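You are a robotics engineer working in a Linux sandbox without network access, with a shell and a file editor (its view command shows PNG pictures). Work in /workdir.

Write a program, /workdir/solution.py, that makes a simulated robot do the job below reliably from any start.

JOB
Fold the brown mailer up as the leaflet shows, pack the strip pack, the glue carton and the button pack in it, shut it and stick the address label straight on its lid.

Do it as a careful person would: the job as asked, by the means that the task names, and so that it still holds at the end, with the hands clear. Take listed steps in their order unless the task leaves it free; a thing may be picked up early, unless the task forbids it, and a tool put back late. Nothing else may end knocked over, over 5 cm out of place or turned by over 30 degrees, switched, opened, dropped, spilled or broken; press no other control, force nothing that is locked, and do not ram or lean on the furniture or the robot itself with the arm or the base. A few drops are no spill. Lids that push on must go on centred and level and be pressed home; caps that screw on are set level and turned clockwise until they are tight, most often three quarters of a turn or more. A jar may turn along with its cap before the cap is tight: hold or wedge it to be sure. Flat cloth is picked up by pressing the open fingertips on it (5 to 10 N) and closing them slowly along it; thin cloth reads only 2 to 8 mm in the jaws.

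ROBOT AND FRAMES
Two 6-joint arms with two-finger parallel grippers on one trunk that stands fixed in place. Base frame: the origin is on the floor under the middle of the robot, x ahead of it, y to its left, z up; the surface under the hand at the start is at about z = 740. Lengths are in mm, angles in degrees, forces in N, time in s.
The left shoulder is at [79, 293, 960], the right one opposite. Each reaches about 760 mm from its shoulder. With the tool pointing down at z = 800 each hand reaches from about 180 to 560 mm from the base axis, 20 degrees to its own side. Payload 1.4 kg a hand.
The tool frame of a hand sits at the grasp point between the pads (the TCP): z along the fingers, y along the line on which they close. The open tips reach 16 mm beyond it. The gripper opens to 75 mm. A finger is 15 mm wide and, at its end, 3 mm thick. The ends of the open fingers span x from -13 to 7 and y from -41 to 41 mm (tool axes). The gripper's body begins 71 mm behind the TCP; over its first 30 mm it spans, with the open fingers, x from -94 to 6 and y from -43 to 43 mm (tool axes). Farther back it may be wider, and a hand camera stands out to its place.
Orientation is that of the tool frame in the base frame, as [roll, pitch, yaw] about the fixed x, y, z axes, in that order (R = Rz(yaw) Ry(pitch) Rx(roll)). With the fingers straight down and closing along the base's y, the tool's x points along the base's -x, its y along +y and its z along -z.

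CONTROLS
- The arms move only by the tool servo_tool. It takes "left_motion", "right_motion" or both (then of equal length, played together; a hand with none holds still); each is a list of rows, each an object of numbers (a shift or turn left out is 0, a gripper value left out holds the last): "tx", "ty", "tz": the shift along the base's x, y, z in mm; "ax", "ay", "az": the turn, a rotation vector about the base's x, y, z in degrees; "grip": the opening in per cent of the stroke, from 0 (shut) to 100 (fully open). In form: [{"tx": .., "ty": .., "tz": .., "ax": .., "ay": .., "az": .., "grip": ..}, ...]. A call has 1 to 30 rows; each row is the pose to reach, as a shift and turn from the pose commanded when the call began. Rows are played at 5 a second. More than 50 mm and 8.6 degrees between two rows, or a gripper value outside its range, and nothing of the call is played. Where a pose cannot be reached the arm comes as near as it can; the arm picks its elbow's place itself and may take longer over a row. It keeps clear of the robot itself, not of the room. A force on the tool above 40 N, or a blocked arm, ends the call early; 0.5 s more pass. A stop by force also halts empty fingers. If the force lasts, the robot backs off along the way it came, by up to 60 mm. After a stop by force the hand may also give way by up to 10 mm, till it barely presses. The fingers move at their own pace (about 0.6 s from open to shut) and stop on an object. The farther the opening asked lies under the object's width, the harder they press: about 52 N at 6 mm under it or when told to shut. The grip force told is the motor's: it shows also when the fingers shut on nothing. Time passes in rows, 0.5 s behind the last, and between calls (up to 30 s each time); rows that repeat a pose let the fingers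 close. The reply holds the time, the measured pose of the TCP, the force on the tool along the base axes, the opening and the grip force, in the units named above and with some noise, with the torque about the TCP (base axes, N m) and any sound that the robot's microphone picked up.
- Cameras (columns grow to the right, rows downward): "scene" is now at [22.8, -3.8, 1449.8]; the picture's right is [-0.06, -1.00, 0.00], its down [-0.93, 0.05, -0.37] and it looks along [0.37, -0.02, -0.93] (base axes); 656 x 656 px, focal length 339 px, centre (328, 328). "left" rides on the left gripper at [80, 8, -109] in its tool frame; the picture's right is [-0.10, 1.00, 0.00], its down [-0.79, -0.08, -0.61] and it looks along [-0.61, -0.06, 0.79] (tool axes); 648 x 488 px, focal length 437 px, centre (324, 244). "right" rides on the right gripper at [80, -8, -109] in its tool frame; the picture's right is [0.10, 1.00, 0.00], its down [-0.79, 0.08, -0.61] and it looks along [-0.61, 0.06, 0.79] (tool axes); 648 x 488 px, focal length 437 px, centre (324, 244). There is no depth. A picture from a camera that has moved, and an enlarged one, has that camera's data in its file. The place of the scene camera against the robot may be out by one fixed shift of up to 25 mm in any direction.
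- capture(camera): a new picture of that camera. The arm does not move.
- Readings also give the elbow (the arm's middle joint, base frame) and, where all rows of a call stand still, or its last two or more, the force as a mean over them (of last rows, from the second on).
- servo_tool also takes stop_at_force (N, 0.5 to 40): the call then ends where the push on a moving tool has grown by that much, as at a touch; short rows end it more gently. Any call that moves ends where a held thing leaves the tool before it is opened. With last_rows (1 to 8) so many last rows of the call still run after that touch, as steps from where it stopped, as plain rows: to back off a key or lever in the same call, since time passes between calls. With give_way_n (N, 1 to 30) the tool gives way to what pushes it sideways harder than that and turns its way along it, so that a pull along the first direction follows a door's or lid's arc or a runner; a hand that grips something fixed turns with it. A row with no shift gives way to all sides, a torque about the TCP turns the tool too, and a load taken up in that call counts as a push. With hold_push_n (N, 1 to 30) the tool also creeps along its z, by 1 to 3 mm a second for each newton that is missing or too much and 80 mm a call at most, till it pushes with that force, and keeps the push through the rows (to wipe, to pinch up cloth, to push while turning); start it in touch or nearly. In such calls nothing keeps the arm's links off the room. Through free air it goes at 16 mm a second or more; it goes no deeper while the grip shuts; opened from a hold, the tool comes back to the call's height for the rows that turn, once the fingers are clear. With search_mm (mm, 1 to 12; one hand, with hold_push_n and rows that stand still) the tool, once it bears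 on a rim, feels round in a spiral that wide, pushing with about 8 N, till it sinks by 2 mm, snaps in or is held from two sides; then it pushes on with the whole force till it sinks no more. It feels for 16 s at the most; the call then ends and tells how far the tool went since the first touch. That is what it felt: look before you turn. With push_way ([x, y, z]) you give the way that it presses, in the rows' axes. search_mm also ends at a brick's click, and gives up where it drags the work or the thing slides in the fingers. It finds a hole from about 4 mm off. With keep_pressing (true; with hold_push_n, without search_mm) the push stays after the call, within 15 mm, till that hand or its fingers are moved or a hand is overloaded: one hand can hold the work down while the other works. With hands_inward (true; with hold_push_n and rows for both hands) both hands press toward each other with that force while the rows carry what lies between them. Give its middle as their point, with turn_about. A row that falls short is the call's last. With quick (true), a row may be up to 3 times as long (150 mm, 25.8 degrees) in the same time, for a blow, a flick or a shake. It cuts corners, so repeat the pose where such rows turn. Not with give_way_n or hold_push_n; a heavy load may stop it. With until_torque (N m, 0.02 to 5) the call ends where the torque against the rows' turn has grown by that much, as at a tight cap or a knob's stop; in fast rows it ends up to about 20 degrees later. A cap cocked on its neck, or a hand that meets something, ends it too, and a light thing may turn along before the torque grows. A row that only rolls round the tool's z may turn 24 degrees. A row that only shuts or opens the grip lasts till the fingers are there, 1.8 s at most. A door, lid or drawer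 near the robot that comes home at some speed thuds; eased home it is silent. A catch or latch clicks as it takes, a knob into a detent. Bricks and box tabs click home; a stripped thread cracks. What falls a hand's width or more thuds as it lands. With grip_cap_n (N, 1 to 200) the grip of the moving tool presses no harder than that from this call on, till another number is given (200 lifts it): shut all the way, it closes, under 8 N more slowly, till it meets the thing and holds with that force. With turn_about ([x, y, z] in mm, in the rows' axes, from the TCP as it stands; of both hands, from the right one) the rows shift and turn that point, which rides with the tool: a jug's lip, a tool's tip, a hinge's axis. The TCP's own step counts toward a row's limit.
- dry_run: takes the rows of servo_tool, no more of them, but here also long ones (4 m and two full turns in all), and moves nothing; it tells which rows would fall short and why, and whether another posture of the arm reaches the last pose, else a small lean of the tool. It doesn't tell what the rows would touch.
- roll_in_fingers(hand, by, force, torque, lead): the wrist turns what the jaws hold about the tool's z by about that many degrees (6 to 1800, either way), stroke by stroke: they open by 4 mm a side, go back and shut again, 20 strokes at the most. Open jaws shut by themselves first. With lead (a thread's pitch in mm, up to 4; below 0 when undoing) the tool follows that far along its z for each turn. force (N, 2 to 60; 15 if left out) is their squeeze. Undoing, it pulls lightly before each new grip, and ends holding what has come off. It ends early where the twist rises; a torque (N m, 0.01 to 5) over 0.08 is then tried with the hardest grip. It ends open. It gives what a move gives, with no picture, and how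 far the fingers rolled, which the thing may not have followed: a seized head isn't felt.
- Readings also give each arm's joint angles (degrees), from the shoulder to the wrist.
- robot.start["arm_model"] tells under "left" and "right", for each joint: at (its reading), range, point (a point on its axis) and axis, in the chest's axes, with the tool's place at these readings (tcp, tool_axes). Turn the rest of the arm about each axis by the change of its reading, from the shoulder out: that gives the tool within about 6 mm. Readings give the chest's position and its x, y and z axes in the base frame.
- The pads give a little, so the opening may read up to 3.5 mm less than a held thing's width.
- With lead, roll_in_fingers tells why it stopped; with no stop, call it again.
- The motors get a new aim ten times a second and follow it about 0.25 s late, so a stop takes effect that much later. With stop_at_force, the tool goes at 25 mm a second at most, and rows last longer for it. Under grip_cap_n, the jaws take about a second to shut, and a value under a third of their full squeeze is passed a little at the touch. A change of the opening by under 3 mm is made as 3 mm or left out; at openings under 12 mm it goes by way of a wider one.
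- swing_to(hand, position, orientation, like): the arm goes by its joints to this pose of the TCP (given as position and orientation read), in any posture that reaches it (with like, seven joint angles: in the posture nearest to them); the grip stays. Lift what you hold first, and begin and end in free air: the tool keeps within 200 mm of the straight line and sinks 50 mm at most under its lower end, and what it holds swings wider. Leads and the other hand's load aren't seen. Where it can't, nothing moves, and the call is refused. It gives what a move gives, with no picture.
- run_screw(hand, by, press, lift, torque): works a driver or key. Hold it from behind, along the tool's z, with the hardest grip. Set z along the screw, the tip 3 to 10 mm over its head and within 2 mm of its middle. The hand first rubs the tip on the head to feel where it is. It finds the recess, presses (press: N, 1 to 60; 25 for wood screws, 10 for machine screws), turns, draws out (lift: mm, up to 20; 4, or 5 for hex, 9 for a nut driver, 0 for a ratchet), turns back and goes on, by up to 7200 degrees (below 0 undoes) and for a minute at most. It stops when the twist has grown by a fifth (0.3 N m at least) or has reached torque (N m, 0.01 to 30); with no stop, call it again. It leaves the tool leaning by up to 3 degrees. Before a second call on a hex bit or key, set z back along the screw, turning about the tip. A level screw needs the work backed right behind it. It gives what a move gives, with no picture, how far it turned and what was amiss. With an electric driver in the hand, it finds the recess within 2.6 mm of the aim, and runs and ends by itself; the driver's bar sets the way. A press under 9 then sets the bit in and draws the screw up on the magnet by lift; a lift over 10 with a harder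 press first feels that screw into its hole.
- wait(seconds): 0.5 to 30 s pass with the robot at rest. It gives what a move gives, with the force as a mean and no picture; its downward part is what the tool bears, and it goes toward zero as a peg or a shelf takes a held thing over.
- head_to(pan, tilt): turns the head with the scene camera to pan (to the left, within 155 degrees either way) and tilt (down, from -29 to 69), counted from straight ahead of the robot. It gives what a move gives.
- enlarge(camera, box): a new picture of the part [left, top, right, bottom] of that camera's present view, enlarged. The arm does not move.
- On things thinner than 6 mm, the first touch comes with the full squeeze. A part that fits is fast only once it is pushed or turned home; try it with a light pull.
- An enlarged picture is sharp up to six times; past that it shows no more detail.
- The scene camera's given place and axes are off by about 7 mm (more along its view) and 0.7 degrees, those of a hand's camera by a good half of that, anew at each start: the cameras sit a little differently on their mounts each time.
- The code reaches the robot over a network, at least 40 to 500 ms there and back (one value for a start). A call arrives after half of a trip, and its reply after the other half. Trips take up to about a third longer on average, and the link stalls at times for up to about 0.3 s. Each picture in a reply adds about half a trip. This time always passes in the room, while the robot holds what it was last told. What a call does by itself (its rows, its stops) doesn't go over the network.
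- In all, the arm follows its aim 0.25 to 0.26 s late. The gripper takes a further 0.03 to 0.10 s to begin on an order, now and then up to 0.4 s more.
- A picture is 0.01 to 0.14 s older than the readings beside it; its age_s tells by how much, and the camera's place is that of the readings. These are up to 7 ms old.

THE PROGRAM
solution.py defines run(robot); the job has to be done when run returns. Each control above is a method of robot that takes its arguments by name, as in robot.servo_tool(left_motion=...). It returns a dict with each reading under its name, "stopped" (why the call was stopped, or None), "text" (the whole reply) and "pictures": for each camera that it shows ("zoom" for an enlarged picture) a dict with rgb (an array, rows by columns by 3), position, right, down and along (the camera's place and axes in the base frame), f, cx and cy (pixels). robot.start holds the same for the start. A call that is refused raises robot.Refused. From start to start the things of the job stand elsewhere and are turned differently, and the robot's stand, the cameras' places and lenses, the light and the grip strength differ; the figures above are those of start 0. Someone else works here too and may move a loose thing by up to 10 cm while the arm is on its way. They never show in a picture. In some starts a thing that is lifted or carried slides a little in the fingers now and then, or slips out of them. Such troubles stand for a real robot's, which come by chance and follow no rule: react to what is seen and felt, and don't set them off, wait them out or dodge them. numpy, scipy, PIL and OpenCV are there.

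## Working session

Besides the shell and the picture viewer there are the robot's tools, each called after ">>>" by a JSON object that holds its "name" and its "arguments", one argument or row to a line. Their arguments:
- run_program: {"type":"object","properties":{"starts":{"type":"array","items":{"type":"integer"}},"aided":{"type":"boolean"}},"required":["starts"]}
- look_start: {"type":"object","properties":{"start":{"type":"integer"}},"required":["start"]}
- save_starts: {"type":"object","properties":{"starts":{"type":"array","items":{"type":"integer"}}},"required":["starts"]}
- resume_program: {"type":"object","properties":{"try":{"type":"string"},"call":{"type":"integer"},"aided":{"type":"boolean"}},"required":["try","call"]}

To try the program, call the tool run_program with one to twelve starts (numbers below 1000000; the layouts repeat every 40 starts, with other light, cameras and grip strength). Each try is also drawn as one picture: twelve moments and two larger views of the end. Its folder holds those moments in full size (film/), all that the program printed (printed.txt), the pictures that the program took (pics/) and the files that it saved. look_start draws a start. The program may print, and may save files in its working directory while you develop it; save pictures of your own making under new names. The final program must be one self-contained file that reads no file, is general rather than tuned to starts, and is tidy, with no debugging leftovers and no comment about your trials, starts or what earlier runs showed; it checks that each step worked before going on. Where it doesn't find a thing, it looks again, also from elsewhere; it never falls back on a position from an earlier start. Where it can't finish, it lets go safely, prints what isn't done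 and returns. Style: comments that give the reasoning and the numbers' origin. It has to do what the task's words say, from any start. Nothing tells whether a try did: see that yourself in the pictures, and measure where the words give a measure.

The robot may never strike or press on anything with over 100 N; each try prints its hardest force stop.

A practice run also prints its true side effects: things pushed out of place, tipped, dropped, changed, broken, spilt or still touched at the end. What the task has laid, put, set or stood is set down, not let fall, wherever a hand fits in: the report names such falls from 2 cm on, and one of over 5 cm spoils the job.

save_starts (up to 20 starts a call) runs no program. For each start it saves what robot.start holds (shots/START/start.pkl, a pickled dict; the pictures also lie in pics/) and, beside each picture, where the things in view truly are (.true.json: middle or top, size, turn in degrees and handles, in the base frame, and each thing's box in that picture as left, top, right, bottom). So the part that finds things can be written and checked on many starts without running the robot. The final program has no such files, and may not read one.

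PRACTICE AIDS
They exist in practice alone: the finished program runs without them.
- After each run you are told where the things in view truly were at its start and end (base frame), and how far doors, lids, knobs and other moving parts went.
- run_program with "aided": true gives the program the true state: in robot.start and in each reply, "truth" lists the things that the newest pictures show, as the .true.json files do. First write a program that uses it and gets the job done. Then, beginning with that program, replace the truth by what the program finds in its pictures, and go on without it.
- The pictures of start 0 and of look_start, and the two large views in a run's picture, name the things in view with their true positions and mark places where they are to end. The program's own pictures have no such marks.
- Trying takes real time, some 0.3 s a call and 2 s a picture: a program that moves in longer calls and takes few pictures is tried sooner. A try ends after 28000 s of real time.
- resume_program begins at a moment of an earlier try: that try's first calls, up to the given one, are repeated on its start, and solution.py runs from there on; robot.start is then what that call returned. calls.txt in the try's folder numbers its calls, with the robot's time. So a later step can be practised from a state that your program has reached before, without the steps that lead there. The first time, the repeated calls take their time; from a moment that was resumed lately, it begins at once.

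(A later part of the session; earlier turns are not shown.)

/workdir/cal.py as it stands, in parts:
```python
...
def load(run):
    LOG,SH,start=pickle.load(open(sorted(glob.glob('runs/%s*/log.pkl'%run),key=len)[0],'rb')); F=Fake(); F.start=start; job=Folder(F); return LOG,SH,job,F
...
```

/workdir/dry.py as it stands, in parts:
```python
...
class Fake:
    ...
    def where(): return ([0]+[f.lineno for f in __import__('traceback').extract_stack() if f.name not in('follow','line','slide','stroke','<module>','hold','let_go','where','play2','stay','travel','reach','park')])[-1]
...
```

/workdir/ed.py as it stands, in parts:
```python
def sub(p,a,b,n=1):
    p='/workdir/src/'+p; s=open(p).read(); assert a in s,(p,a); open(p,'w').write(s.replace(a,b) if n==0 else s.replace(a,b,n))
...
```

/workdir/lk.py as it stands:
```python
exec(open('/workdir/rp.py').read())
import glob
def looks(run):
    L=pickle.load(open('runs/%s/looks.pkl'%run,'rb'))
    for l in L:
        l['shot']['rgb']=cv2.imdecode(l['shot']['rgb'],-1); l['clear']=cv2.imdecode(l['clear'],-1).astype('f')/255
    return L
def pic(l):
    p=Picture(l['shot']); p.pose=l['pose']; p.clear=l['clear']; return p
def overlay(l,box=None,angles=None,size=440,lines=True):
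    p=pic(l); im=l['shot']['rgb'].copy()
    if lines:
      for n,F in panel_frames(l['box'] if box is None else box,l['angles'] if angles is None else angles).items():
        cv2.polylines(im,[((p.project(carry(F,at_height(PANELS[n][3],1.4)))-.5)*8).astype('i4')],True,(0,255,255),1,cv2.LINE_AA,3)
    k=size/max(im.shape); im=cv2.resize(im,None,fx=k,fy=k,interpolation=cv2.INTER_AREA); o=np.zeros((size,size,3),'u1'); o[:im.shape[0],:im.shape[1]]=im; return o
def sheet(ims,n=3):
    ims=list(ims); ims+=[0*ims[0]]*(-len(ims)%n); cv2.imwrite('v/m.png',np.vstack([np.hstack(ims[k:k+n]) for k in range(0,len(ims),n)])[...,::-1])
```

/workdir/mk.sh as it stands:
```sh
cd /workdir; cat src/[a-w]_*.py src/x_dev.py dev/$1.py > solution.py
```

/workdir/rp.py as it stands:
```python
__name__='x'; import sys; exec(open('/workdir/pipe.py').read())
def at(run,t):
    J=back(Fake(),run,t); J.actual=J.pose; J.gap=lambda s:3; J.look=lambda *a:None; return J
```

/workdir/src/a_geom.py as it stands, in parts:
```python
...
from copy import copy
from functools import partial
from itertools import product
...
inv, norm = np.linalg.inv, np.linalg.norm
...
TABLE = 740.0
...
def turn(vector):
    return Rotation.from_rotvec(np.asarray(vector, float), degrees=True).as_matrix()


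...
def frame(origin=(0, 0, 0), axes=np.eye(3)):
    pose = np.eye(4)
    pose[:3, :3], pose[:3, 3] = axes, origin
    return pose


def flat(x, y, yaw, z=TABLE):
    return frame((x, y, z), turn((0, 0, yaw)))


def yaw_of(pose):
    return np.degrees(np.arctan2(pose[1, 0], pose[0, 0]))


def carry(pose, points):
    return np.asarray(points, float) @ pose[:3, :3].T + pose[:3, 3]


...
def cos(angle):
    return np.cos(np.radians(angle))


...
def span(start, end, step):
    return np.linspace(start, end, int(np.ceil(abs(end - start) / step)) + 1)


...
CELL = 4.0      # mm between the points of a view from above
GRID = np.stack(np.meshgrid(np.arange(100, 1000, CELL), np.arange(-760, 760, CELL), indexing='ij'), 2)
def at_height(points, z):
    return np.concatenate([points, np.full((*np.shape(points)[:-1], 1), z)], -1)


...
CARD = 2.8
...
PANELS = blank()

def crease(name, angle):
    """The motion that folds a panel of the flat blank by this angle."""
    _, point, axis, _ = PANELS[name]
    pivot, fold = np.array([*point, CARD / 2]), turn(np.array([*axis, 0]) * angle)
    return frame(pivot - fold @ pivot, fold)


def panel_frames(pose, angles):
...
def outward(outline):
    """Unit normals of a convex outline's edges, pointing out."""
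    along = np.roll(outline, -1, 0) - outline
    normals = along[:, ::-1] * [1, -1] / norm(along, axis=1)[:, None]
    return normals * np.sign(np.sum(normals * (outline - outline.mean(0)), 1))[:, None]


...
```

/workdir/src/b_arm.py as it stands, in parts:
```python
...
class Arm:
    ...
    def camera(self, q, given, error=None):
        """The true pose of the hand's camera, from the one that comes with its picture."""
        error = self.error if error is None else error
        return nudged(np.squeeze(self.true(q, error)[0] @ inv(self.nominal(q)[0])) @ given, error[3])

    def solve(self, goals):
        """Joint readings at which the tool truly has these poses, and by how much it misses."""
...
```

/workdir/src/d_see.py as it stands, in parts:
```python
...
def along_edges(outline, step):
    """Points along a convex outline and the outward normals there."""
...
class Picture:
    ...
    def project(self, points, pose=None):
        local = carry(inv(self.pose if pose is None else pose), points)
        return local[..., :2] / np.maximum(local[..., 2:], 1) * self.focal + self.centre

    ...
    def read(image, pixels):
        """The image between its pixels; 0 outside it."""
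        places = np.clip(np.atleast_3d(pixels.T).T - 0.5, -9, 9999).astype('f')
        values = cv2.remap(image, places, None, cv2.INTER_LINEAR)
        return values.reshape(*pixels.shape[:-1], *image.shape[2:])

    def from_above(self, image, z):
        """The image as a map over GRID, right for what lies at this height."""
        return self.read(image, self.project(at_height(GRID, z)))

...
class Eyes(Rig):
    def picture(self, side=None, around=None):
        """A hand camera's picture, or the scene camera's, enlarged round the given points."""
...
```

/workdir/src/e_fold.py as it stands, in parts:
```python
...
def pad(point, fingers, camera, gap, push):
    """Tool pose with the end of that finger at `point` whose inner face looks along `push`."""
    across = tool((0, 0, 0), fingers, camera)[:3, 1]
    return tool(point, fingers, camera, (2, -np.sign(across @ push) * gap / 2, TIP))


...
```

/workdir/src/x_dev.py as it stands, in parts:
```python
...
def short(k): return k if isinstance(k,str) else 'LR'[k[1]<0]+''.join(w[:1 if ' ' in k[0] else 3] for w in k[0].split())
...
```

View /workdir/v/m.png

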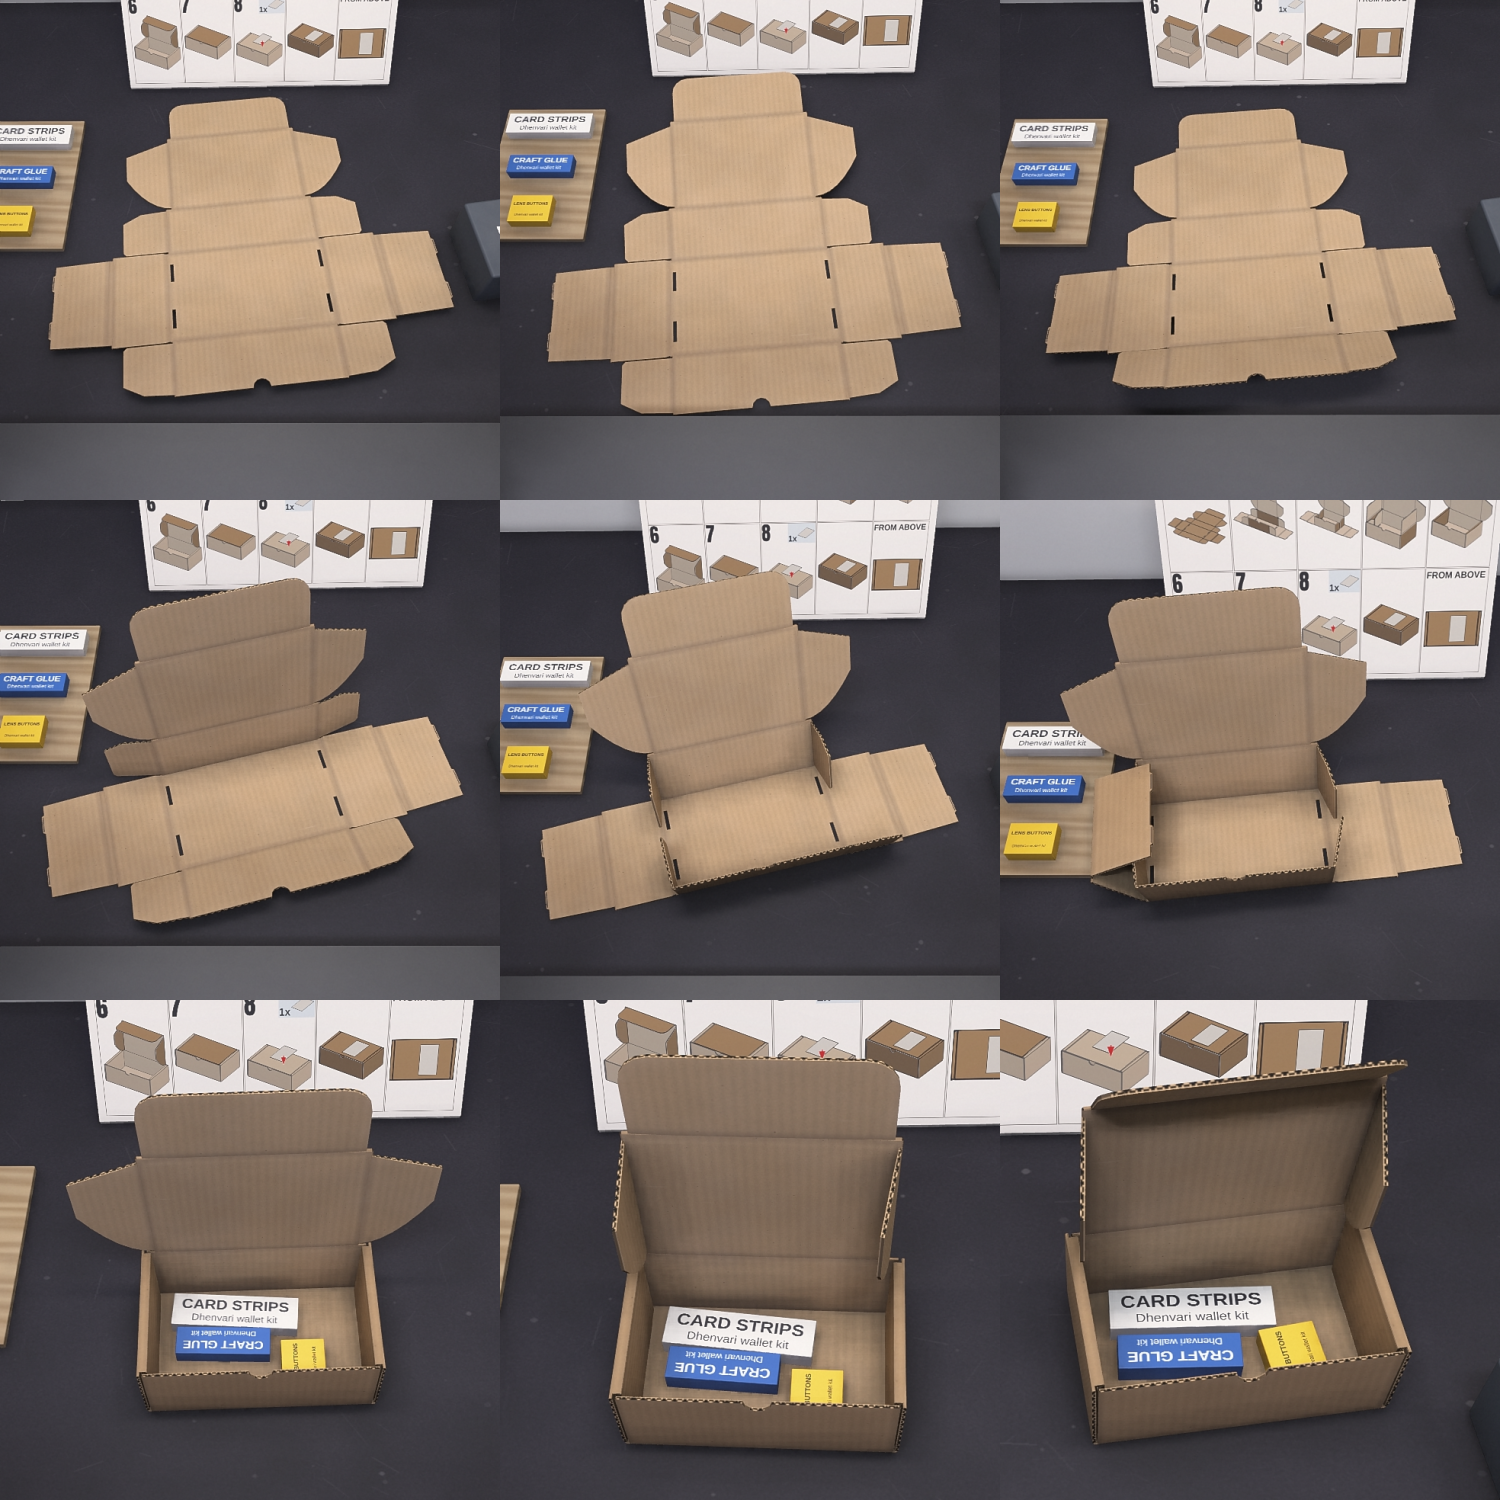

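```bash
cd /workdir; cat ed.py; cat plan.py | head -60; grep -h cpu runs/07*/printed.txt runs/080*/printed.txt; nproc; free -g | head -2
```

```text
def sub(p,a,b,n=1):
    p='/workdir/src/'+p; s=open(p).read(); assert a in s,(p,a); open(p,'w').write(s.replace(a,b) if n==0 else s.replace(a,b,n))
def cut(p,a,b,new):
    p='/workdir/src/'+p; s=open(p).read(); i=s.index(a); j=s.index(b,i+1) if b else len(s); open(p,'w').write(s[:i]+new+s[j:])
exec(open('/workdir/dry.py').read())
import time
def A(**k):
    a={}
    for n,v in k.items():
        if n in('front','back','lid','tuck'): a[n]=v
        elif n=='ears': a.update({(w+' ear',s):v for w in('front','back') for s in(1,-1)})
        elif n=='rolled':
            for s in v: a.update({('outer',s):90,('top',s):81,('inner',s):99})
        elif n=='wings':
            for s in v: a[('wing',s)]=100
    return a
UP=dict(front=86,back=86,ears=85); BOX=dict(front=88,back=88,ears=90,rolled=(1,-1))
def chain(j,s,u=-34):
    j.hold(-s,-25,40,lean(15,16),TO_ROBOT,20); j.lift_chain(s,u); j.angles['top',s]=25; j.angles['inner',s]=0; j.raise_side(s); j.roll(s)
def chain2(j,s,u=-30):
    j.take_wall(-s); j.stay(-s,force=(0,0,-18)); j.lift_chain(s,u); j.angles['top',s]=25; j.angles['inner',s]=0; j.raise_side(s); j.roll(s)
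def wing(j,s): j.take_wall(-s,35,-30); j.stay(-s,force=(0,0,-18)); j.fold_wing(s)
STEPS={'crease_back':(lambda j:j.crease_back(1),{}),'raise_lid':(lambda j:j.raise_lid(1),A(back=13)),'front':(lambda j:j.fold_front(1),A(back=86,front=14)),
'bear':(lambda j:j.fold_ear(1,'back'),A(front=80,back=80)),'fear':(lambda j:j.fold_ear(1,'front'),A(front=80,back=75)),
'sfront':(lambda j:(j.hold(-1,-25,40,lean(15,16),TO_ROBOT,20),j.straighten(1,'front')),A(front=70,back=70,ears=83)),
'sback':(lambda j:(j.hold(-1,-25,40,lean(15,16),TO_ROBOT,20),j.straighten(1,'back')),A(front=82,back=70,ears=83)),
'chain':(lambda j:chain(j,1),A(**UP)),'chain2':(lambda j:chain2(j,1),A(**UP,rolled=(-1,))),'wing':(lambda j:wing(j,1),A(**BOX)),
'tuck':(lambda j:j.fold_tuck(1),A(**BOX,wings=(1,-1))),'shut':(lambda j:j.shut(1),A(**BOX,wings=(1,-1),tuck=42))}
def why(J,notes,place):
    m={}
    for n in notes:
        for k,v in J.margins(n,place[None]).items(): m[k]=min(m.get(k,999),v[0])
    return {k:int(v) for k,v in m.items() if v<20}
def table(J,notes,xs=range(300,461,20),ys=range(200,-201,-50),ps=range(-30,31,10)):
    P=np.array([flat(x,y,p) for x in xs[::-1] for p in ps for y in ys]); t=time.time(); S=J.spare(notes,P).reshape(len(xs),len(ps),len(ys))
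    print('    '+' '.join(('%d'%p).center(len(ys)) for p in ps),len(notes),'%.1fs'%(time.time()-t),'best %d'%S.max(),P[S.argmax()][:2,3],yaw_of(P[S.argmax()]).round(),why(J,notes,P[S.argmax()]))
    for x,r in zip(xs[::-1],S):
        if r.max()>-10: print(x,'|'.join(''.join(' ' if v<=-10 else '.' if v<0 else str(min(9,int(v/5))) for v in q) for q in r))
if __name__=='__main__':
    J=Planner(Fake())
    for n in sys.argv[1:] or STEPS:
        f,a=STEPS[n]; J.angles=a; print(n); table(J,Rehearsal(J,f).notes)
cpu 1
cpu 207
cpu 173
cpu 116
cpu 3
cpu 77
cpu 74
cpu 196
cpu 12
cpu 2
cpu 116
cpu 129
cpu 83
cpu 61
cpu 91
2
               total        used        free      shared  buff/cache   available
Mem:               3           0           3           0           0           3
```

```bash
cd /workdir
cat > src/d_track.py <<'E'


# ---------------------------------------------------------------- following the mailer's shape

def edge_model():
    """Points along every panel's edges with their outward normals and their panel's number, and
    each panel's bounding lines (a x + b y + c < 0 inside)."""
    samples, bounds = [], []
    for k, (*_, outline) in enumerate(PANELS.values()):
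        points, normals = along_edges(outline, 8)
        samples.append(np.c_[at_height(points, CARD / 2), at_height(normals, 0), np.full(len(points), k)])
        bounds.append(np.resize(np.c_[outward(outline), -np.sum(outward(outline) * outline, 1)], (10, 3)))
    samples = np.vstack(samples)
    return samples[:, :3], samples[:, 3:6], samples[:, 6].astype(int), np.array(bounds, 'f')


def hangs_on(name, other):
    return name is not None and (name == other or hangs_on(PANELS[name][0], other))


EDGE_POINTS, EDGE_NORMALS, OWNERS, BOUNDS = edge_model()
CREASES = ['tilt', *list(PANELS)[1:]]
CARRIED = np.array([[name == 'tilt' or hangs_on(panel, name) for name in CREASES] for panel in PANELS])[OWNERS]


class Sighting:
    """Fits the mailer's pose and the angles of its creases to one picture of the scene camera."""

    def __init__(self, picture, card, obstacles):
        self.picture, self.eye = picture, picture.pose[:3, 3]
        red, green, blue = np.moveaxis(picture.rgb / np.float32(card), 2, 0)
        # In light and in shade the card's blue is about as strong as its red, on this scale;
        # that of the table and of white paper is 1.5 to 1.7 times as strong.
        self.tint = (1.33 * red - blue) / (0.12 * red + 0.01)
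        self.linear = 1.33 * red - blue
        brown = picture.from_above(np.clip(self.tint, -1, 1) * (picture.clear > 0.99), TABLE)
        # The board is brown too, and so are the drawings on the leaflet.
        brown = np.where(obstacles['leaflet'][0] < 8, np.minimum(brown, 0.3), brown)
        self.brown = np.where(obstacles['board'][0] < 20, np.minimum(brown, 0), brown).astype('f')
        light = np.log(red + green + 0.15)
        dx, dy = cv2.Sobel(light, -1, 1, 0), cv2.Sobel(light, -1, 0, 1)
        self.grain = cv2.GaussianBlur(np.dstack([dx * dx, 2 * dx * dy, dy * dy]), (0, 0), 1.0)

    def shadow(self, box, angles):
        """The cells of GRID that the mailer hides."""
        cells = np.zeros(GRID.shape[:2], 'f')
        for name, pose in panel_frames(box, angles).items():
            corners = self.picture.behind(carry(pose, at_height(PANELS[name][3], CARD / 2)))
            cv2.fillConvexPoly(cells, np.round(8 * (corners[:, :2] - GRID[0, 0]) / CELL)[:, ::-1].astype('i4'), 1, shift=3)
        return cells

    def edges(self, box, angles):
        """The edges that the camera should see: which of the model's points, where they are, the
        direction across them, the length that each stands for, and whether they outline the whole."""
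        frames = np.array(list(panel_frames(box, angles).values()))
        spin = frames[OWNERS, :3, :3]
        points = np.einsum('pij,pj->pi', spin, EDGE_POINTS) + frames[OWNERS, :3, 3]
        normals, faces = np.einsum('pij,pj->pi', spin, EDGE_NORMALS), spin[:, :, 2]
        rays = points - self.eye
        across = np.cross(rays, np.cross(normals, faces))
        length = norm(across, axis=1) / norm(rays, axis=1)
        across *= (np.sign(np.sum(across * normals, 1)) / norm(across, axis=1))[:, None]
        points += across * CARD / 2 * np.abs(np.sum(across * faces, 1))[:, None]
        # Where a ray that just misses the edge meets each panel, 1 being the edge's own distance.
        eyes = inv(frames)[:, :3] @ np.r_[self.eye, 1] - (0, 0, CARD / 2)
        local = ((points + across - self.eye) @ frames[:, :3, :3]).transpose(0, 2, 1).astype('f')
        far = np.float32(-eyes[:, 2:]) / local[:, 2]
        met = np.float32(eyes[..., None]) + far[:, None] * local
        met[:, 2] = 1
        far[((BOUNDS @ met).max(1) > 0.5) | (far < 0)] = np.inf
        behind = (far.min(0) - 1) * norm(rays, axis=1)
        # A crease that is nearly flat hardly shows.
        bent = np.abs(np.sum(faces * frames[far.argmin(0), :3, 2], 1)) < cos(30)
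        seen = (behind > -5) & (bent | (behind > 8)) & (self.picture.read(self.picture.clear, self.picture.project(points)) > 0.99)
        return seen, points[seen], across[seen], length[seen], np.isinf(behind[seen])

    def strength(self, points, across, offsets):
        """How strongly the brightness changes across the edges, at these offsets from them."""
        pixels = self.picture.project(points[:, None] + np.array(offsets)[:, None] * across[:, None])
        way = self.picture.project(points + across) - self.picture.project(points)
        dx, dy = (way / norm(way, axis=1)[:, None]).T
        return np.sqrt(np.abs(np.einsum('pok,kp->po', self.picture.read(self.grain, pixels), [dx * dx, dx * dy, dy * dy])))

    def score(self, box, angles):
        """In cells of brown that are explained; an edge that shows counts like a strip 6 mm wide."""
        _, points, across, length, _ = self.edges(box, angles)
        shows = np.clip(self.strength(points, across, (-1.5, 0, 1.5)).max(1) / 0.25 - 1, -1, 1)
        return np.vdot(self.shadow(box, angles), self.brown) + 3 * shows @ length

    def place(self, box, angles, reach):
        """The pose, within reach mm, at which the mailer's outline fits best."""
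        best = (-np.inf, box)
        for yaw in span(-reach / 5, reach / 5, 4):
            turned = box @ flat(0, 0, yaw, 0)
            room = int(reach / CELL)
            fit = cv2.matchTemplate(np.pad(self.brown, room), self.shadow(turned, angles), cv2.TM_CCORR)
            if fit.max() > best[0]:
                # What stands high seems to move farther than it does.
                shift = 0.85 * CELL * (np.array(np.unravel_index(fit.argmax(), fit.shape)) - room)
                best = (fit.max(), frame((*shift, 0)) @ turned)
        return best[1]

    def refine(self, box, angles, loose, reaches):
        """Move the model's edges on to the nearest ones in the picture, sought within ever
        shorter reaches. Only the loose creases are expected to have changed much."""
        believed = now = np.array([angles.get(name, 0) for name in CREASES], float)
        trust = np.array([0.02 if name in loose else 0.4 for name in CREASES])
        for reach in reaches:
            angles = dict(zip(CREASES, now))
            seen, points, across, length, outline = self.edges(box, angles)
            offsets = np.linspace(-reach, reach, 41)
            pixels = self.picture.project(points[:, None] + offsets[:, None] * across[:, None])
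            tint = self.picture.read(np.clip(self.tint, -1, 1), pixels)
            # An outline has card on its inner side and none on the outer.
            parted = (2 * np.cumsum(tint, 1) - tint.sum(1, keepdims=True)) / 41
            worth = np.minimum(self.strength(points, across, offsets), 0.9)
            worth *= np.where(outline[:, None], np.clip(parted + 0.3, 0, 1), reach < 7) * (1 - 0.4 * np.abs(offsets) / reach)
            off, weight = offsets[worth.argmax(1)], length * np.clip(worth.max(1) / 0.3 - 0.5, 0, 1) * (0.4 + 0.6 * outline)
            frames = panel_frames(box, angles)
            slopes = [across[:, 0], across[:, 1], np.radians(np.cross(points - box[:3, 3], across)[:, 2])]
            for k, name in enumerate(CREASES):
                pose, sense = (box, -1) if name == 'tilt' else (frames[name], 1)
                _, point, axis, _ = PANELS['back' if name == 'tilt' else name]
                lever = np.cross(points - carry(pose, (*point, CARD / 2)), across)
                slopes.append(np.radians(lever @ pose[:3, :2] @ axis) * sense * CARRIED[seen, k])
            slopes, change = np.array(slopes).T, np.zeros(len(slopes))
            prior = np.r_[0.1, 0.1, 0.3, trust * (1 + reach / 4)]
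            for _ in range(4):
                weights = weight / (1 + ((off - slopes @ change) / (reach / 3)) ** 2)
                change = np.linalg.solve(slopes.T * weights @ slopes + np.diag(prior),
                                         slopes.T * weights @ off + prior * np.r_[0, 0, 0, believed - now])
            box, now = frame((*change[:2], 0)) @ box @ flat(0, 0, change[2], 0), now + change[3:]
            now[0] = np.clip(now[0], 0, 30)
        return box, dict(zip(CREASES, now))
E
cat > t17.py <<'E'
exec(open('/workdir/lk.py').read())
import builtins; pr=builtins.print
def obstacles(run):
    S=pickle.load(open('runs/%s/states.pkl'%run,'rb')); return S[max(S)][1][1]
RUNS=['071_start1','071_start10','071_start36','073_start10','073_start26','073_start36','076_start36','077_start36','078_start36','079_start36','080_start36']
def diff(l,box,ang,lim=4):
    d=inv(l['box'])@box
    return '%5.1f %5.1f %4.1f '%(*d[:2,3],yaw_of(d))+' '.join('%s %.0f>%.0f'%(short(k),l['angles'].get(k,0),a) for k,a in ang.items() if abs(a-l['angles'].get(k,0))>lim)
if sys.argv[0]=='t17.py':
  for r in sys.argv[1:]:
    O=obstacles(r)
    for i,l in enumerate(looks(r)):
        t=time.time(); S=Sighting(pic(l),l['card'],O); t1=time.time(); s0=S.score(l['box'],l['angles']); t2=time.time()
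        b,a=S.refine(l['box'],l['angles'],l['creases'],(6,4,3,2)); t3=time.time()
        pr(r,i,'%d %d %d ms'%(1e3*(t1-t),1e3*(t2-t1),1e3*(t3-t2)),'%d>%d'%(s0,S.score(b,a)),diff(l,b,a))
E
python3 - <<'E'
exec(open('/workdir/ed.py').read())
sub('a_geom.py',"    return Rotation.from_rotvec(np.asarray(vector, float), degrees=True).as_matrix()","    return cv2.Rodrigues(np.radians(np.asarray(vector, float)))[0]")
sub('a_geom.py',"def crease(name, angle):","@lru_cache(200)\ndef crease(name, angle):")
sub('a_geom.py',"import partial","import lru_cache, partial")
E
cat dry.py | head -20; sh mk.sh g4; python3 t17.py 073_start36 080_start36
```

```text
import os,sys; os.chdir('/workdir')
exec(open('solution.py').read())
keep=lambda job:None
class Fake:
    fake=1
    def __init__(s): s.start=pickle.load(open('shots/36/start.pkl','rb'))
    def servo_tool(s,**k): return dict(s.start,truth=[],stopped=None,text='')
    def wait(s,**k): return s.start
def watch(job,limit=8):
    job.actual=lambda s:job.arms[s].pose()
    play=job.play; log=[]
    for arm in job.arms.values():
        def order(q,f,arm=arm,o=arm.order):
            p=o(q,f); log.append(arm.ordered); return p
        arm.order=order
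    def where(): return ([0]+[f.lineno for f in __import__('traceback').extract_stack() if f.name not in('follow','line','slide','stroke','<module>','hold','let_go','where','play2','stay','travel','reach','park')])[-1]
    def play2(side,q,gap=None,force=(0,0,0),miss=None):
        if not np.isscalar(side): return play(side,q,gap,force)
        q=np.array(q); A=job.arms[side]; B=job.arms[-side]; g=A.gap if gap is None else np.max(gap); del log[:]
        play(side,q,gap,force); c=np.array(log)
073_start36 0 297 6 49 ms 10998>11009  -0.5   0.2 -0.0 
073_start36 1 195 5 48 ms 10981>11029  -0.4   0.1 -0.1 
073_start36 2 37 6 47 ms 10939>10981  -0.5   0.0 -0.0 
073_start36 3 57 5 49 ms 10356>10467  -2.8   0.0  0.1 
073_start36 4 72 5 46 ms 11980>12003  -0.6   0.1 -0.3 
073_start36 5 38 5 46 ms 10356>10408  -1.8  -0.0  0.0 
073_start36 6 38 6 49 ms 10806>10862  -0.4  -0.5 -0.1 
073_start36 7 43 6 52 ms 11976>12054   0.1   0.0  0.3 
073_start36 8 40 6 59 ms 10945>11046  -0.4   0.5 -0.3 
073_start36 9 43 6 62 ms 11180>11268  -0.3   0.5 -0.3 
073_start36 10 40 6 60 ms 11192>11253  -0.4   0.4 -0.3 
073_start36 11 41 5 55 ms 11228>11277   0.1  -0.0 -0.0 
073_start36 12 37 5 59 ms 11240>11278  -0.6   0.3 -0.1 
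073_start36 13 40 6 61 ms 11234>11269   0.2  -0.2  0.1 
073_start36 14 40 5 59 ms 11225>11237  -0.3  -0.1 -0.0 
073_start36 15 46 6 44 ms 11244>11261  -0.5   0.0 -0.0 
073_start36 16 43 3 39 ms 11230>11246  -0.3   0.3 -0.2 
073_start36 17 35 5 58 ms 10480>10545  -0.5   0.1 -0.0 
073_start36 18 43 5 66 ms 10404>10424   0.3   0.8  0.1 
073_start36 19 34 3 38 ms 10415>10435   0.0   0.9 -0.3 
073_start36 20 29 3 44 ms 10391>10433   0.5   0.8  0.2 
073_start36 21 40 4 54 ms 10033>10065   0.2   0.8 -0.0 
073_start36 22 37 5 46 ms 9790>9867  -0.2   0.9  0.2 
073_start36 23 41 4 51 ms 8040>8060  -0.3   0.1  0.0 
073_start36 24 35 5 28 ms 343>551   1.1   6.6  0.3 
073_start36 25 42 6 52 ms 3204>3535   1.7   0.5  0.1 Lout 51>44 Linn 64>70
073_start36 26 37 5 49 ms 3208>3546   1.9   0.5  0.1 Lout 51>44 Linn 64>70
073_start36 27 33 3 41 ms 3208>3548   1.8   0.6  0.1 Lout 51>44 Linn 64>70
080_start36 0 37 6 49 ms 6619>6764  -0.5  -0.6 -0.3 
080_start36 1 53 3 43 ms 6021>6105  -0.1  -0.6  0.1 
080_start36 2 33 4 57 ms 6022>6092  -0.0  -0.4  0.1 
080_start36 3 41 5 52 ms 6029>6099  -0.0  -0.4  0.1 
080_start36 4 29 3 41 ms 6743>6806  -0.1   0.3 -0.2 
080_start36 5 29 3 42 ms 6591>6598  -0.1   0.3 -0.1 
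080_start36 6 30 5 46 ms 6217>6277   0.1   0.1 -0.0 
080_start36 7 30 4 39 ms 6171>6175  -0.6   0.3 -0.1 
080_start36 8 30 3 41 ms 5819>5796   0.1   0.1  0.2 
080_start36 9 28 4 42 ms 4821>4924  -0.6  -0.0  0.1 
080_start36 10 29 3 44 ms 4664>4738  -0.4   0.1 -0.1 
080_start36 11 30 5 40 ms 4883>4933  -0.4   0.4  0.1 
080_start36 12 29 4 45 ms 4634>4889   0.1   0.6  0.2 
080_start36 13 32 4 45 ms 4719>4769   0.1   0.7  0.0 
080_start36 14 32 6 68 ms 4700>4781  -0.3   0.8  0.2 
080_start36 15 44 5 65 ms 4766>4847  -0.2   0.9  0.1 
080_start36 16 41 4 63 ms 4762>4800   0.1   0.3  0.1 
080_start36 17 42 4 65 ms 4754>4818  -0.1   0.8 -0.0 
080_start36 18 43 6 69 ms 4776>4842  -0.3   0.7  0.2 
080_start36 19 44 6 68 ms 4772>4832   0.1   0.3 -0.2 
080_start36 20 44 6 61 ms 4754>4820   0.1   0.8  0.1 
080_start36 21 42 5 71 ms 4756>4819   0.1   0.8  0.1 
080_start36 22 37 6 53 ms 4940>5036   0.0   0.2  0.1 
080_start36 23 45 6 62 ms 3459>3507   0.8   0.2  0.1 
```

```bash
cd /workdir; cat >> src/d_track.py <<'E'

    def misfit(self, box, angles):
        """The share of a band along the outline that is wrongly brown, or wrongly not."""
        cells = self.shadow(box, angles)
        depth = distance_transform_edt(cells) - distance_transform_edt(1 - cells)
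        band = (np.abs(depth) > 1.5) & (np.abs(depth) < 5)
        return np.mean((self.brown * np.sign(depth))[band] < -0.4) + max(0, 0.5 - np.mean(self.brown[band] != 0))

    def search(self, box, guesses, loose, reach):
        """Start from the best of the guessed shapes, then try each loose crease at all angles."""
        def best(fits):
            return max(fits, key=lambda fit: self.score(*fit))

        fit = best(self.refine(self.place(box, angles, reach), angles, loose, (20, 12, 6, 4)) for angles in guesses)
        for _ in range(3):
            before = self.score(*fit)
            for name in loose:
                box, angles = fit
                # The blank rests either on its floor or on its lid.
                shapes = [{**angles, name: a, 'tilt': tilt} for a in range(-4, 125, 4) for tilt in (
                    {0, a * (0 < a < 30)} if name == 'back' else [angles['tilt']])]
                fit = best([fit, self.refine(*best((box, shape) for shape in shapes), loose, (6, 4))])
            if self.score(*fit) < before + 20:
                break
            fit = best([fit, self.refine(*fit, loose, (15, 8, 5))])
        return self.refine(*fit, loose, (4, 3, 2))
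E
cat > t18.py <<'E'
exec(open('/workdir/t17.py').read())
mode=sys.argv[1]; rng=np.random.default_rng(1)
for r in sys.argv[2:] or RUNS:
    O=obstacles(r); L=looks(r); out=[]; T=[]
    for i,l in enumerate(L):
        S=Sighting(pic(l),l['card'],O); box,ang=l['before']; prev=L[i-1]['angles'] if i else ang
        if mode=='m': box=l['box']@flat(*rng.uniform(-70,70,2),rng.uniform(-20,20),0)
        t=time.time(); G=[ang,prev]
        if 0<ang.get('back',0)<45: G=[dict(g,tilt=k*g.get('back',0)) for g in G for k in(0,1)]
        b,a=S.search(box,G,l['creases'],120 if mode=='m' else 48); T.append(time.time()-t)
        d=inv(l['box'])@b; m=S.misfit(b,a); out.append(m)
        if norm(d[:2,3])>2.5 or abs(yaw_of(d))>1 or max(abs(v-l['angles'].get(k,0)) for k,v in a.items())>5 or m>.01:
            pr(r,i,[short(c) for c in l['creases']],'true %d got %d mis %.3f'%(S.score(*S.refine(l['box'],l['angles'],(),(3,2))),S.score(b,a),m),diff(l,b,a,5),flush=True)
    pr(r,len(L),'t %.1f max %.1f'%(np.mean(T),max(T)),'mis med %.3f'%np.median(out))
E
sh mk.sh g4; export OMP_NUM_THREADS=1 OPENBLAS_NUM_THREADS=1; (python3 t18.py n 071_start1 071_start10 071_start36 073_start10 073_start26 073_start36 > v/a.txt &  python3 t18.py n 076_start36 077_start36 078_start36 079_start36 080_start36 > v/b.txt; wait); cat v/a.txt v/b.txt
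```

```text
071_start1 5 ['back'] true 7954 got 10479 mis 0.001  -3.6   0.1  0.0 tilt 0>16
071_start1 8 ['back'] true 8503 got 10423 mis 0.001  -3.8   1.6 -0.2 tilt 0>12
071_start1 9 ['back'] true 8926 got 10566 mis 0.001  -2.1   1.0 -0.2 tilt 0>11
071_start1 10 ['back'] true 10989 got 10868 mis 0.017   0.1   2.4 -0.6 Rbe -18>-1
071_start1 11 [] true 12410 got 12398 mis 0.001   0.7   1.2 -0.2 Lbe -18>-11
071_start1 16 ['front'] true 5348 got 5335 mis 0.006  -2.7   0.8  0.2 
071_start1 18 t 0.6 max 1.3 mis med 0.001
071_start10 3 ['back'] true 8360 got 10449 mis 0.001  -2.1  -0.6 -0.0 tilt 0>14
071_start10 4 ['front'] true 10105 got 10766 mis 0.001  -3.5  -0.2  0.1 tilt 0>9
071_start10 5 ['front'] true 8912 got 10372 mis 0.001  -2.7  -0.4  0.3 tilt 0>11
071_start10 6 ['back'] true 11846 got 11861 mis 0.003  -0.2  -0.2  0.0 Lbe -1>-7 Rbe -12>-6
071_start10 7 [] true 12178 got 12150 mis 0.001  -0.3  -0.3 -0.1 Lbe -12>-7
071_start10 11 ['front'] true 4397 got 4378 mis 0.001  -4.6  -0.2  0.1 Lout 0>6
071_start10 12 ['front'] true 11121 got 11047 mis 0.003  -1.1  -0.0  0.3 front 80>67 Lfe -11>-1 Rfe -11>0
071_start10 14 ['Lfe'] true 11401 got 11211 mis 0.001  -0.6  -0.4  0.3 front 71>78
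071_start10 16 ['Rbe'] true 7096 got 22 mis 0.384 125.0  16.2 46.3 front 63>74 Lfe 67>86 Rbe -12>121
071_start10 26 ['Lout', 'Ltop', 'Linn'] true 6497 got 6449 mis 0.000  -1.0   0.5 -0.2 Lfe 85>73 Ltop 1>43 Linn 43>4
071_start10 27 ['Lout', 'Ltop', 'Linn'] true 9050 got 9949 mis 0.000  -0.8  -0.8  0.2 Lout 64>40 Linn 48>41
071_start10 28 ['Ltop', 'Linn'] true 6059 got 6067 mis 0.000  -0.9  -0.1 -0.0 Linn 56>50
071_start10 30 ['Lout', 'Ltop', 'Linn'] true 8926 got 9842 mis 0.000  -0.9  -0.6  0.6 Lout 66>40
071_start10 33 ['Lout', 'Ltop', 'Linn'] true 8983 got 9914 mis 0.000  -0.4  -1.3  0.2 Lout 66>38
071_start10 34 t 0.7 max 1.4 mis med 0.000
071_start36 1 ['back'] true 10459 got 10928 mis 0.002  -2.4   0.2  0.2 tilt 0>6
071_start36 2 ['back'] true 7985 got 10478 mis 0.001  -3.4  -0.1  0.2 tilt 0>15
071_start36 4 ['front'] true 7384 got 10208 mis 0.001  -4.0  -0.4  0.0 tilt 0>16
071_start36 10 t 0.7 max 0.9 mis med 0.001
073_start10 7 t 0.6 max 1.0 mis med 0.001
073_start26 6 t 0.7 max 0.9 mis med 0.001
073_start36 3 ['back'] true 10471 got 10457 mis 0.001  -3.8   0.1  0.1 
073_start36 5 ['front'] true 10411 got 10382 mis 0.000  -3.3  -0.2 -0.0 
073_start36 14 ['Lfe'] true 11239 got 10900 mis 0.033  -1.2  -0.2 -0.1 front 65>74
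073_start36 17 ['back'] true 10534 got 10531 mis 0.000  -0.5  -0.2  0.0 Rfe 81>89
073_start36 23 ['Lout', 'Ltop', 'Linn'] true 8055 got 8055 mis 0.000  -0.4   0.4  0.0 Ltop 34>42 Linn 9>-1
073_start36 24 ['Lout', 'Ltop', 'Linn'] true 396 got -7601 mis 0.399 133.7 -336.7 30.3 tilt 13>0 front 80>89 Lout 77>-4 Ltop 12>24 Linn 98>7
073_start36 25 ['Lout', 'Ltop', 'Linn'] true 3328 got -210 mis 0.216 -45.6   9.5 49.8 Lout 51>112 Linn 64>96
073_start36 26 ['Lout', 'Ltop', 'Linn'] true 3344 got 3610 mis 0.004   2.5   1.5 -0.1 lid 1>-4 Lout 51>45 Ltop 14>135 Linn 64>75
073_start36 27 ['Lout', 'Ltop', 'Linn'] true 3351 got 3516 mis 0.002   2.8   5.5  0.1 Lfe 87>92 Lout 51>42 Ltop 14>121
073_start36 28 t 0.8 max 2.3 mis med 0.000
076_start36 1 ['Lout', 'Ltop', 'Linn'] true 6580 got 7633 mis 0.000 -14.3   0.8 -1.8 
076_start36 12 ['Rout', 'Rtop', 'Rinn'] true 7960 got 7981 mis 0.002  -0.3  -1.3 -0.2 Rtop 28>13 Rinn -1>11
076_start36 13 ['Rout', 'Rtop', 'Rinn'] true 8724 got 8718 mis 0.000  -0.1  -0.5  0.2 Rfe 89>72
076_start36 17 t 0.9 max 2.2 mis med 0.000
077_start36 6 ['Lout', 'Ltop', 'Linn'] true 8434 got 8438 mis 0.000  -0.3   0.4  0.1 Ltop 32>41 Linn 6>-6
077_start36 7 ['Lout', 'Ltop', 'Linn'] true 8617 got 8728 mis 0.000  -0.7   0.4  0.5 Ltop 69>87 Linn 110>99
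077_start36 8 [] true 9736 got 8660 mis 0.049  -0.6   0.6  0.0 front 75>91 Lout 51>90 Ltop 50>69 Linn 61>110
077_start36 13 t 0.9 max 1.4 mis med 0.000
078_start36 0 [] true 8651 got 8697 mis 0.000  -0.2   0.3 -0.0 Ltop 69>81 Linn 110>99
078_start36 1 [] true 9344 got 8475 mis 0.049  -0.2   0.1 -0.1 front 75>91 Lout 52>87 Ltop 50>67 Linn 60>107
078_start36 3 ['Rout', 'Rtop', 'Rinn'] true 7457 got 8131 mis 0.012  -0.4  -0.5  0.3 front 81>88 back 79>73 Rtop 1>13 Rinn 1>-12
078_start36 4 ['Rout', 'Rtop', 'Rinn'] true 9408 got 9241 mis 0.000  -0.6  -0.0  0.1 front 64>80 Lfe 81>86
078_start36 5 [] true 10283 got 10175 mis 0.000  -0.3   0.1 -0.0 front 74>88
078_start36 7 ['Rout', 'Rtop', 'Rinn'] true 9633 got 9481 mis 0.000  -0.5  -0.7  0.0 front 67>74 Rfe 26>91 Rtop 64>37 Rinn 1>25
078_start36 10 ['Rout', 'Rtop', 'Rinn'] true 9847 got 9441 mis 0.013  -6.3  -1.0  0.4 front 64>84 Rout 11>19 Rtop 55>48
078_start36 11 ['Rout', 'Rtop', 'Rinn'] true 8906 got 8892 mis 0.000  -0.1  -0.8 -0.0 front 80>65
078_start36 12 ['Rout', 'Rtop', 'Rinn'] true 9884 got 9686 mis 0.000  -1.1  -0.2  0.2 front 67>80
078_start36 13 t 0.9 max 1.7 mis med 0.000
079_start36 0 [] true 8595 got 8635 mis 0.000  -0.3   0.4  0.0 Ltop 88>81 Linn 92>99
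079_start36 5 ['Rout', 'Rtop', 'Rinn'] true 7276 got 7356 mis 0.000  -0.8  -1.7 -0.3 Rtop 90>83 Rinn 89>96
079_start36 7 t 0.7 max 1.5 mis med 0.000
080_start36 5 [] true 6600 got 6596 mis 0.022  -0.3  -0.1 -0.3 tuck -0>-6
080_start36 6 ['Lwin'] true 6239 got 6260 mis 0.025  -0.0   0.0 -0.0 tuck -0>-6
080_start36 8 ['Rwin'] true 5798 got 5810 mis 0.025   0.0   0.2  0.3 tuck -0>-5
080_start36 9 ['tuck'] true 4915 got 5044 mis 0.000  -0.9  -0.2  0.1 tuck 29>46
080_start36 23 ['lid'] true 3436 got 3607 mis 0.005  -4.9   0.9  0.2 tuck 50>85 Lwin 89>81 Rout 90>83
080_start36 24 t 0.5 max 1.1 mis med 0.000
```

```bash
cd /workdir; cat > t19.py <<'E'
exec(open('/workdir/t17.py').read())
ims=[]
for a in sys.argv[1:]:
    r,i=a.split(':'); r=[x for x in RUNS if x.startswith(r[:3]) and x.endswith(r[3:] or '36')][0]; i=int(i); L=looks(r); l=L[i]
    S=Sighting(pic(l),l['card'],obstacles(r)); box,ang=l['before']; prev=L[i-1]['angles'] if i else ang
    b,an=S.search(box,[ang,prev],l['creases'],48)
    for bb,aa in ((l['box'],l['angles']),(b,an)):
        im=l['shot']['rgb'].copy(); _,P,_,_,o=S.edges(bb,aa)
        for p,k in zip(S.picture.project(P),o): cv2.circle(im,((p-.5)*8).astype(int).tolist(),10,(0,255,255) if k else (255,0,255),-1,cv2.LINE_AA,3)
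        k=600/max(im.shape); im=cv2.resize(im,None,fx=k,fy=k,interpolation=cv2.INTER_AREA); z=np.zeros((600,600,3),'u1'); z[:im.shape[0],:im.shape[1]]=im; ims.append(z)
    pr(a,{short(k):(int(v),int(l['t']-l['when'].get(k,0))) for k,v in l['angles'].items() if abs(v-an.get(k,0))>4})
sheet(ims[::2]+ims[1::2],len(ims)//2)
E
python3 t19.py 080:6 080:9 080:23
```

```text
080:6 {'tuck': (0, 4)}
080:9 {'lid': (4, 5), 'tuck': (28, 5)}
080:23 {'Rout': (89, 0), 'Lwin': (89, 5), 'lid': (64, 5), 'tuck': (50, 0), 'tilt': (0, 2425)}
```

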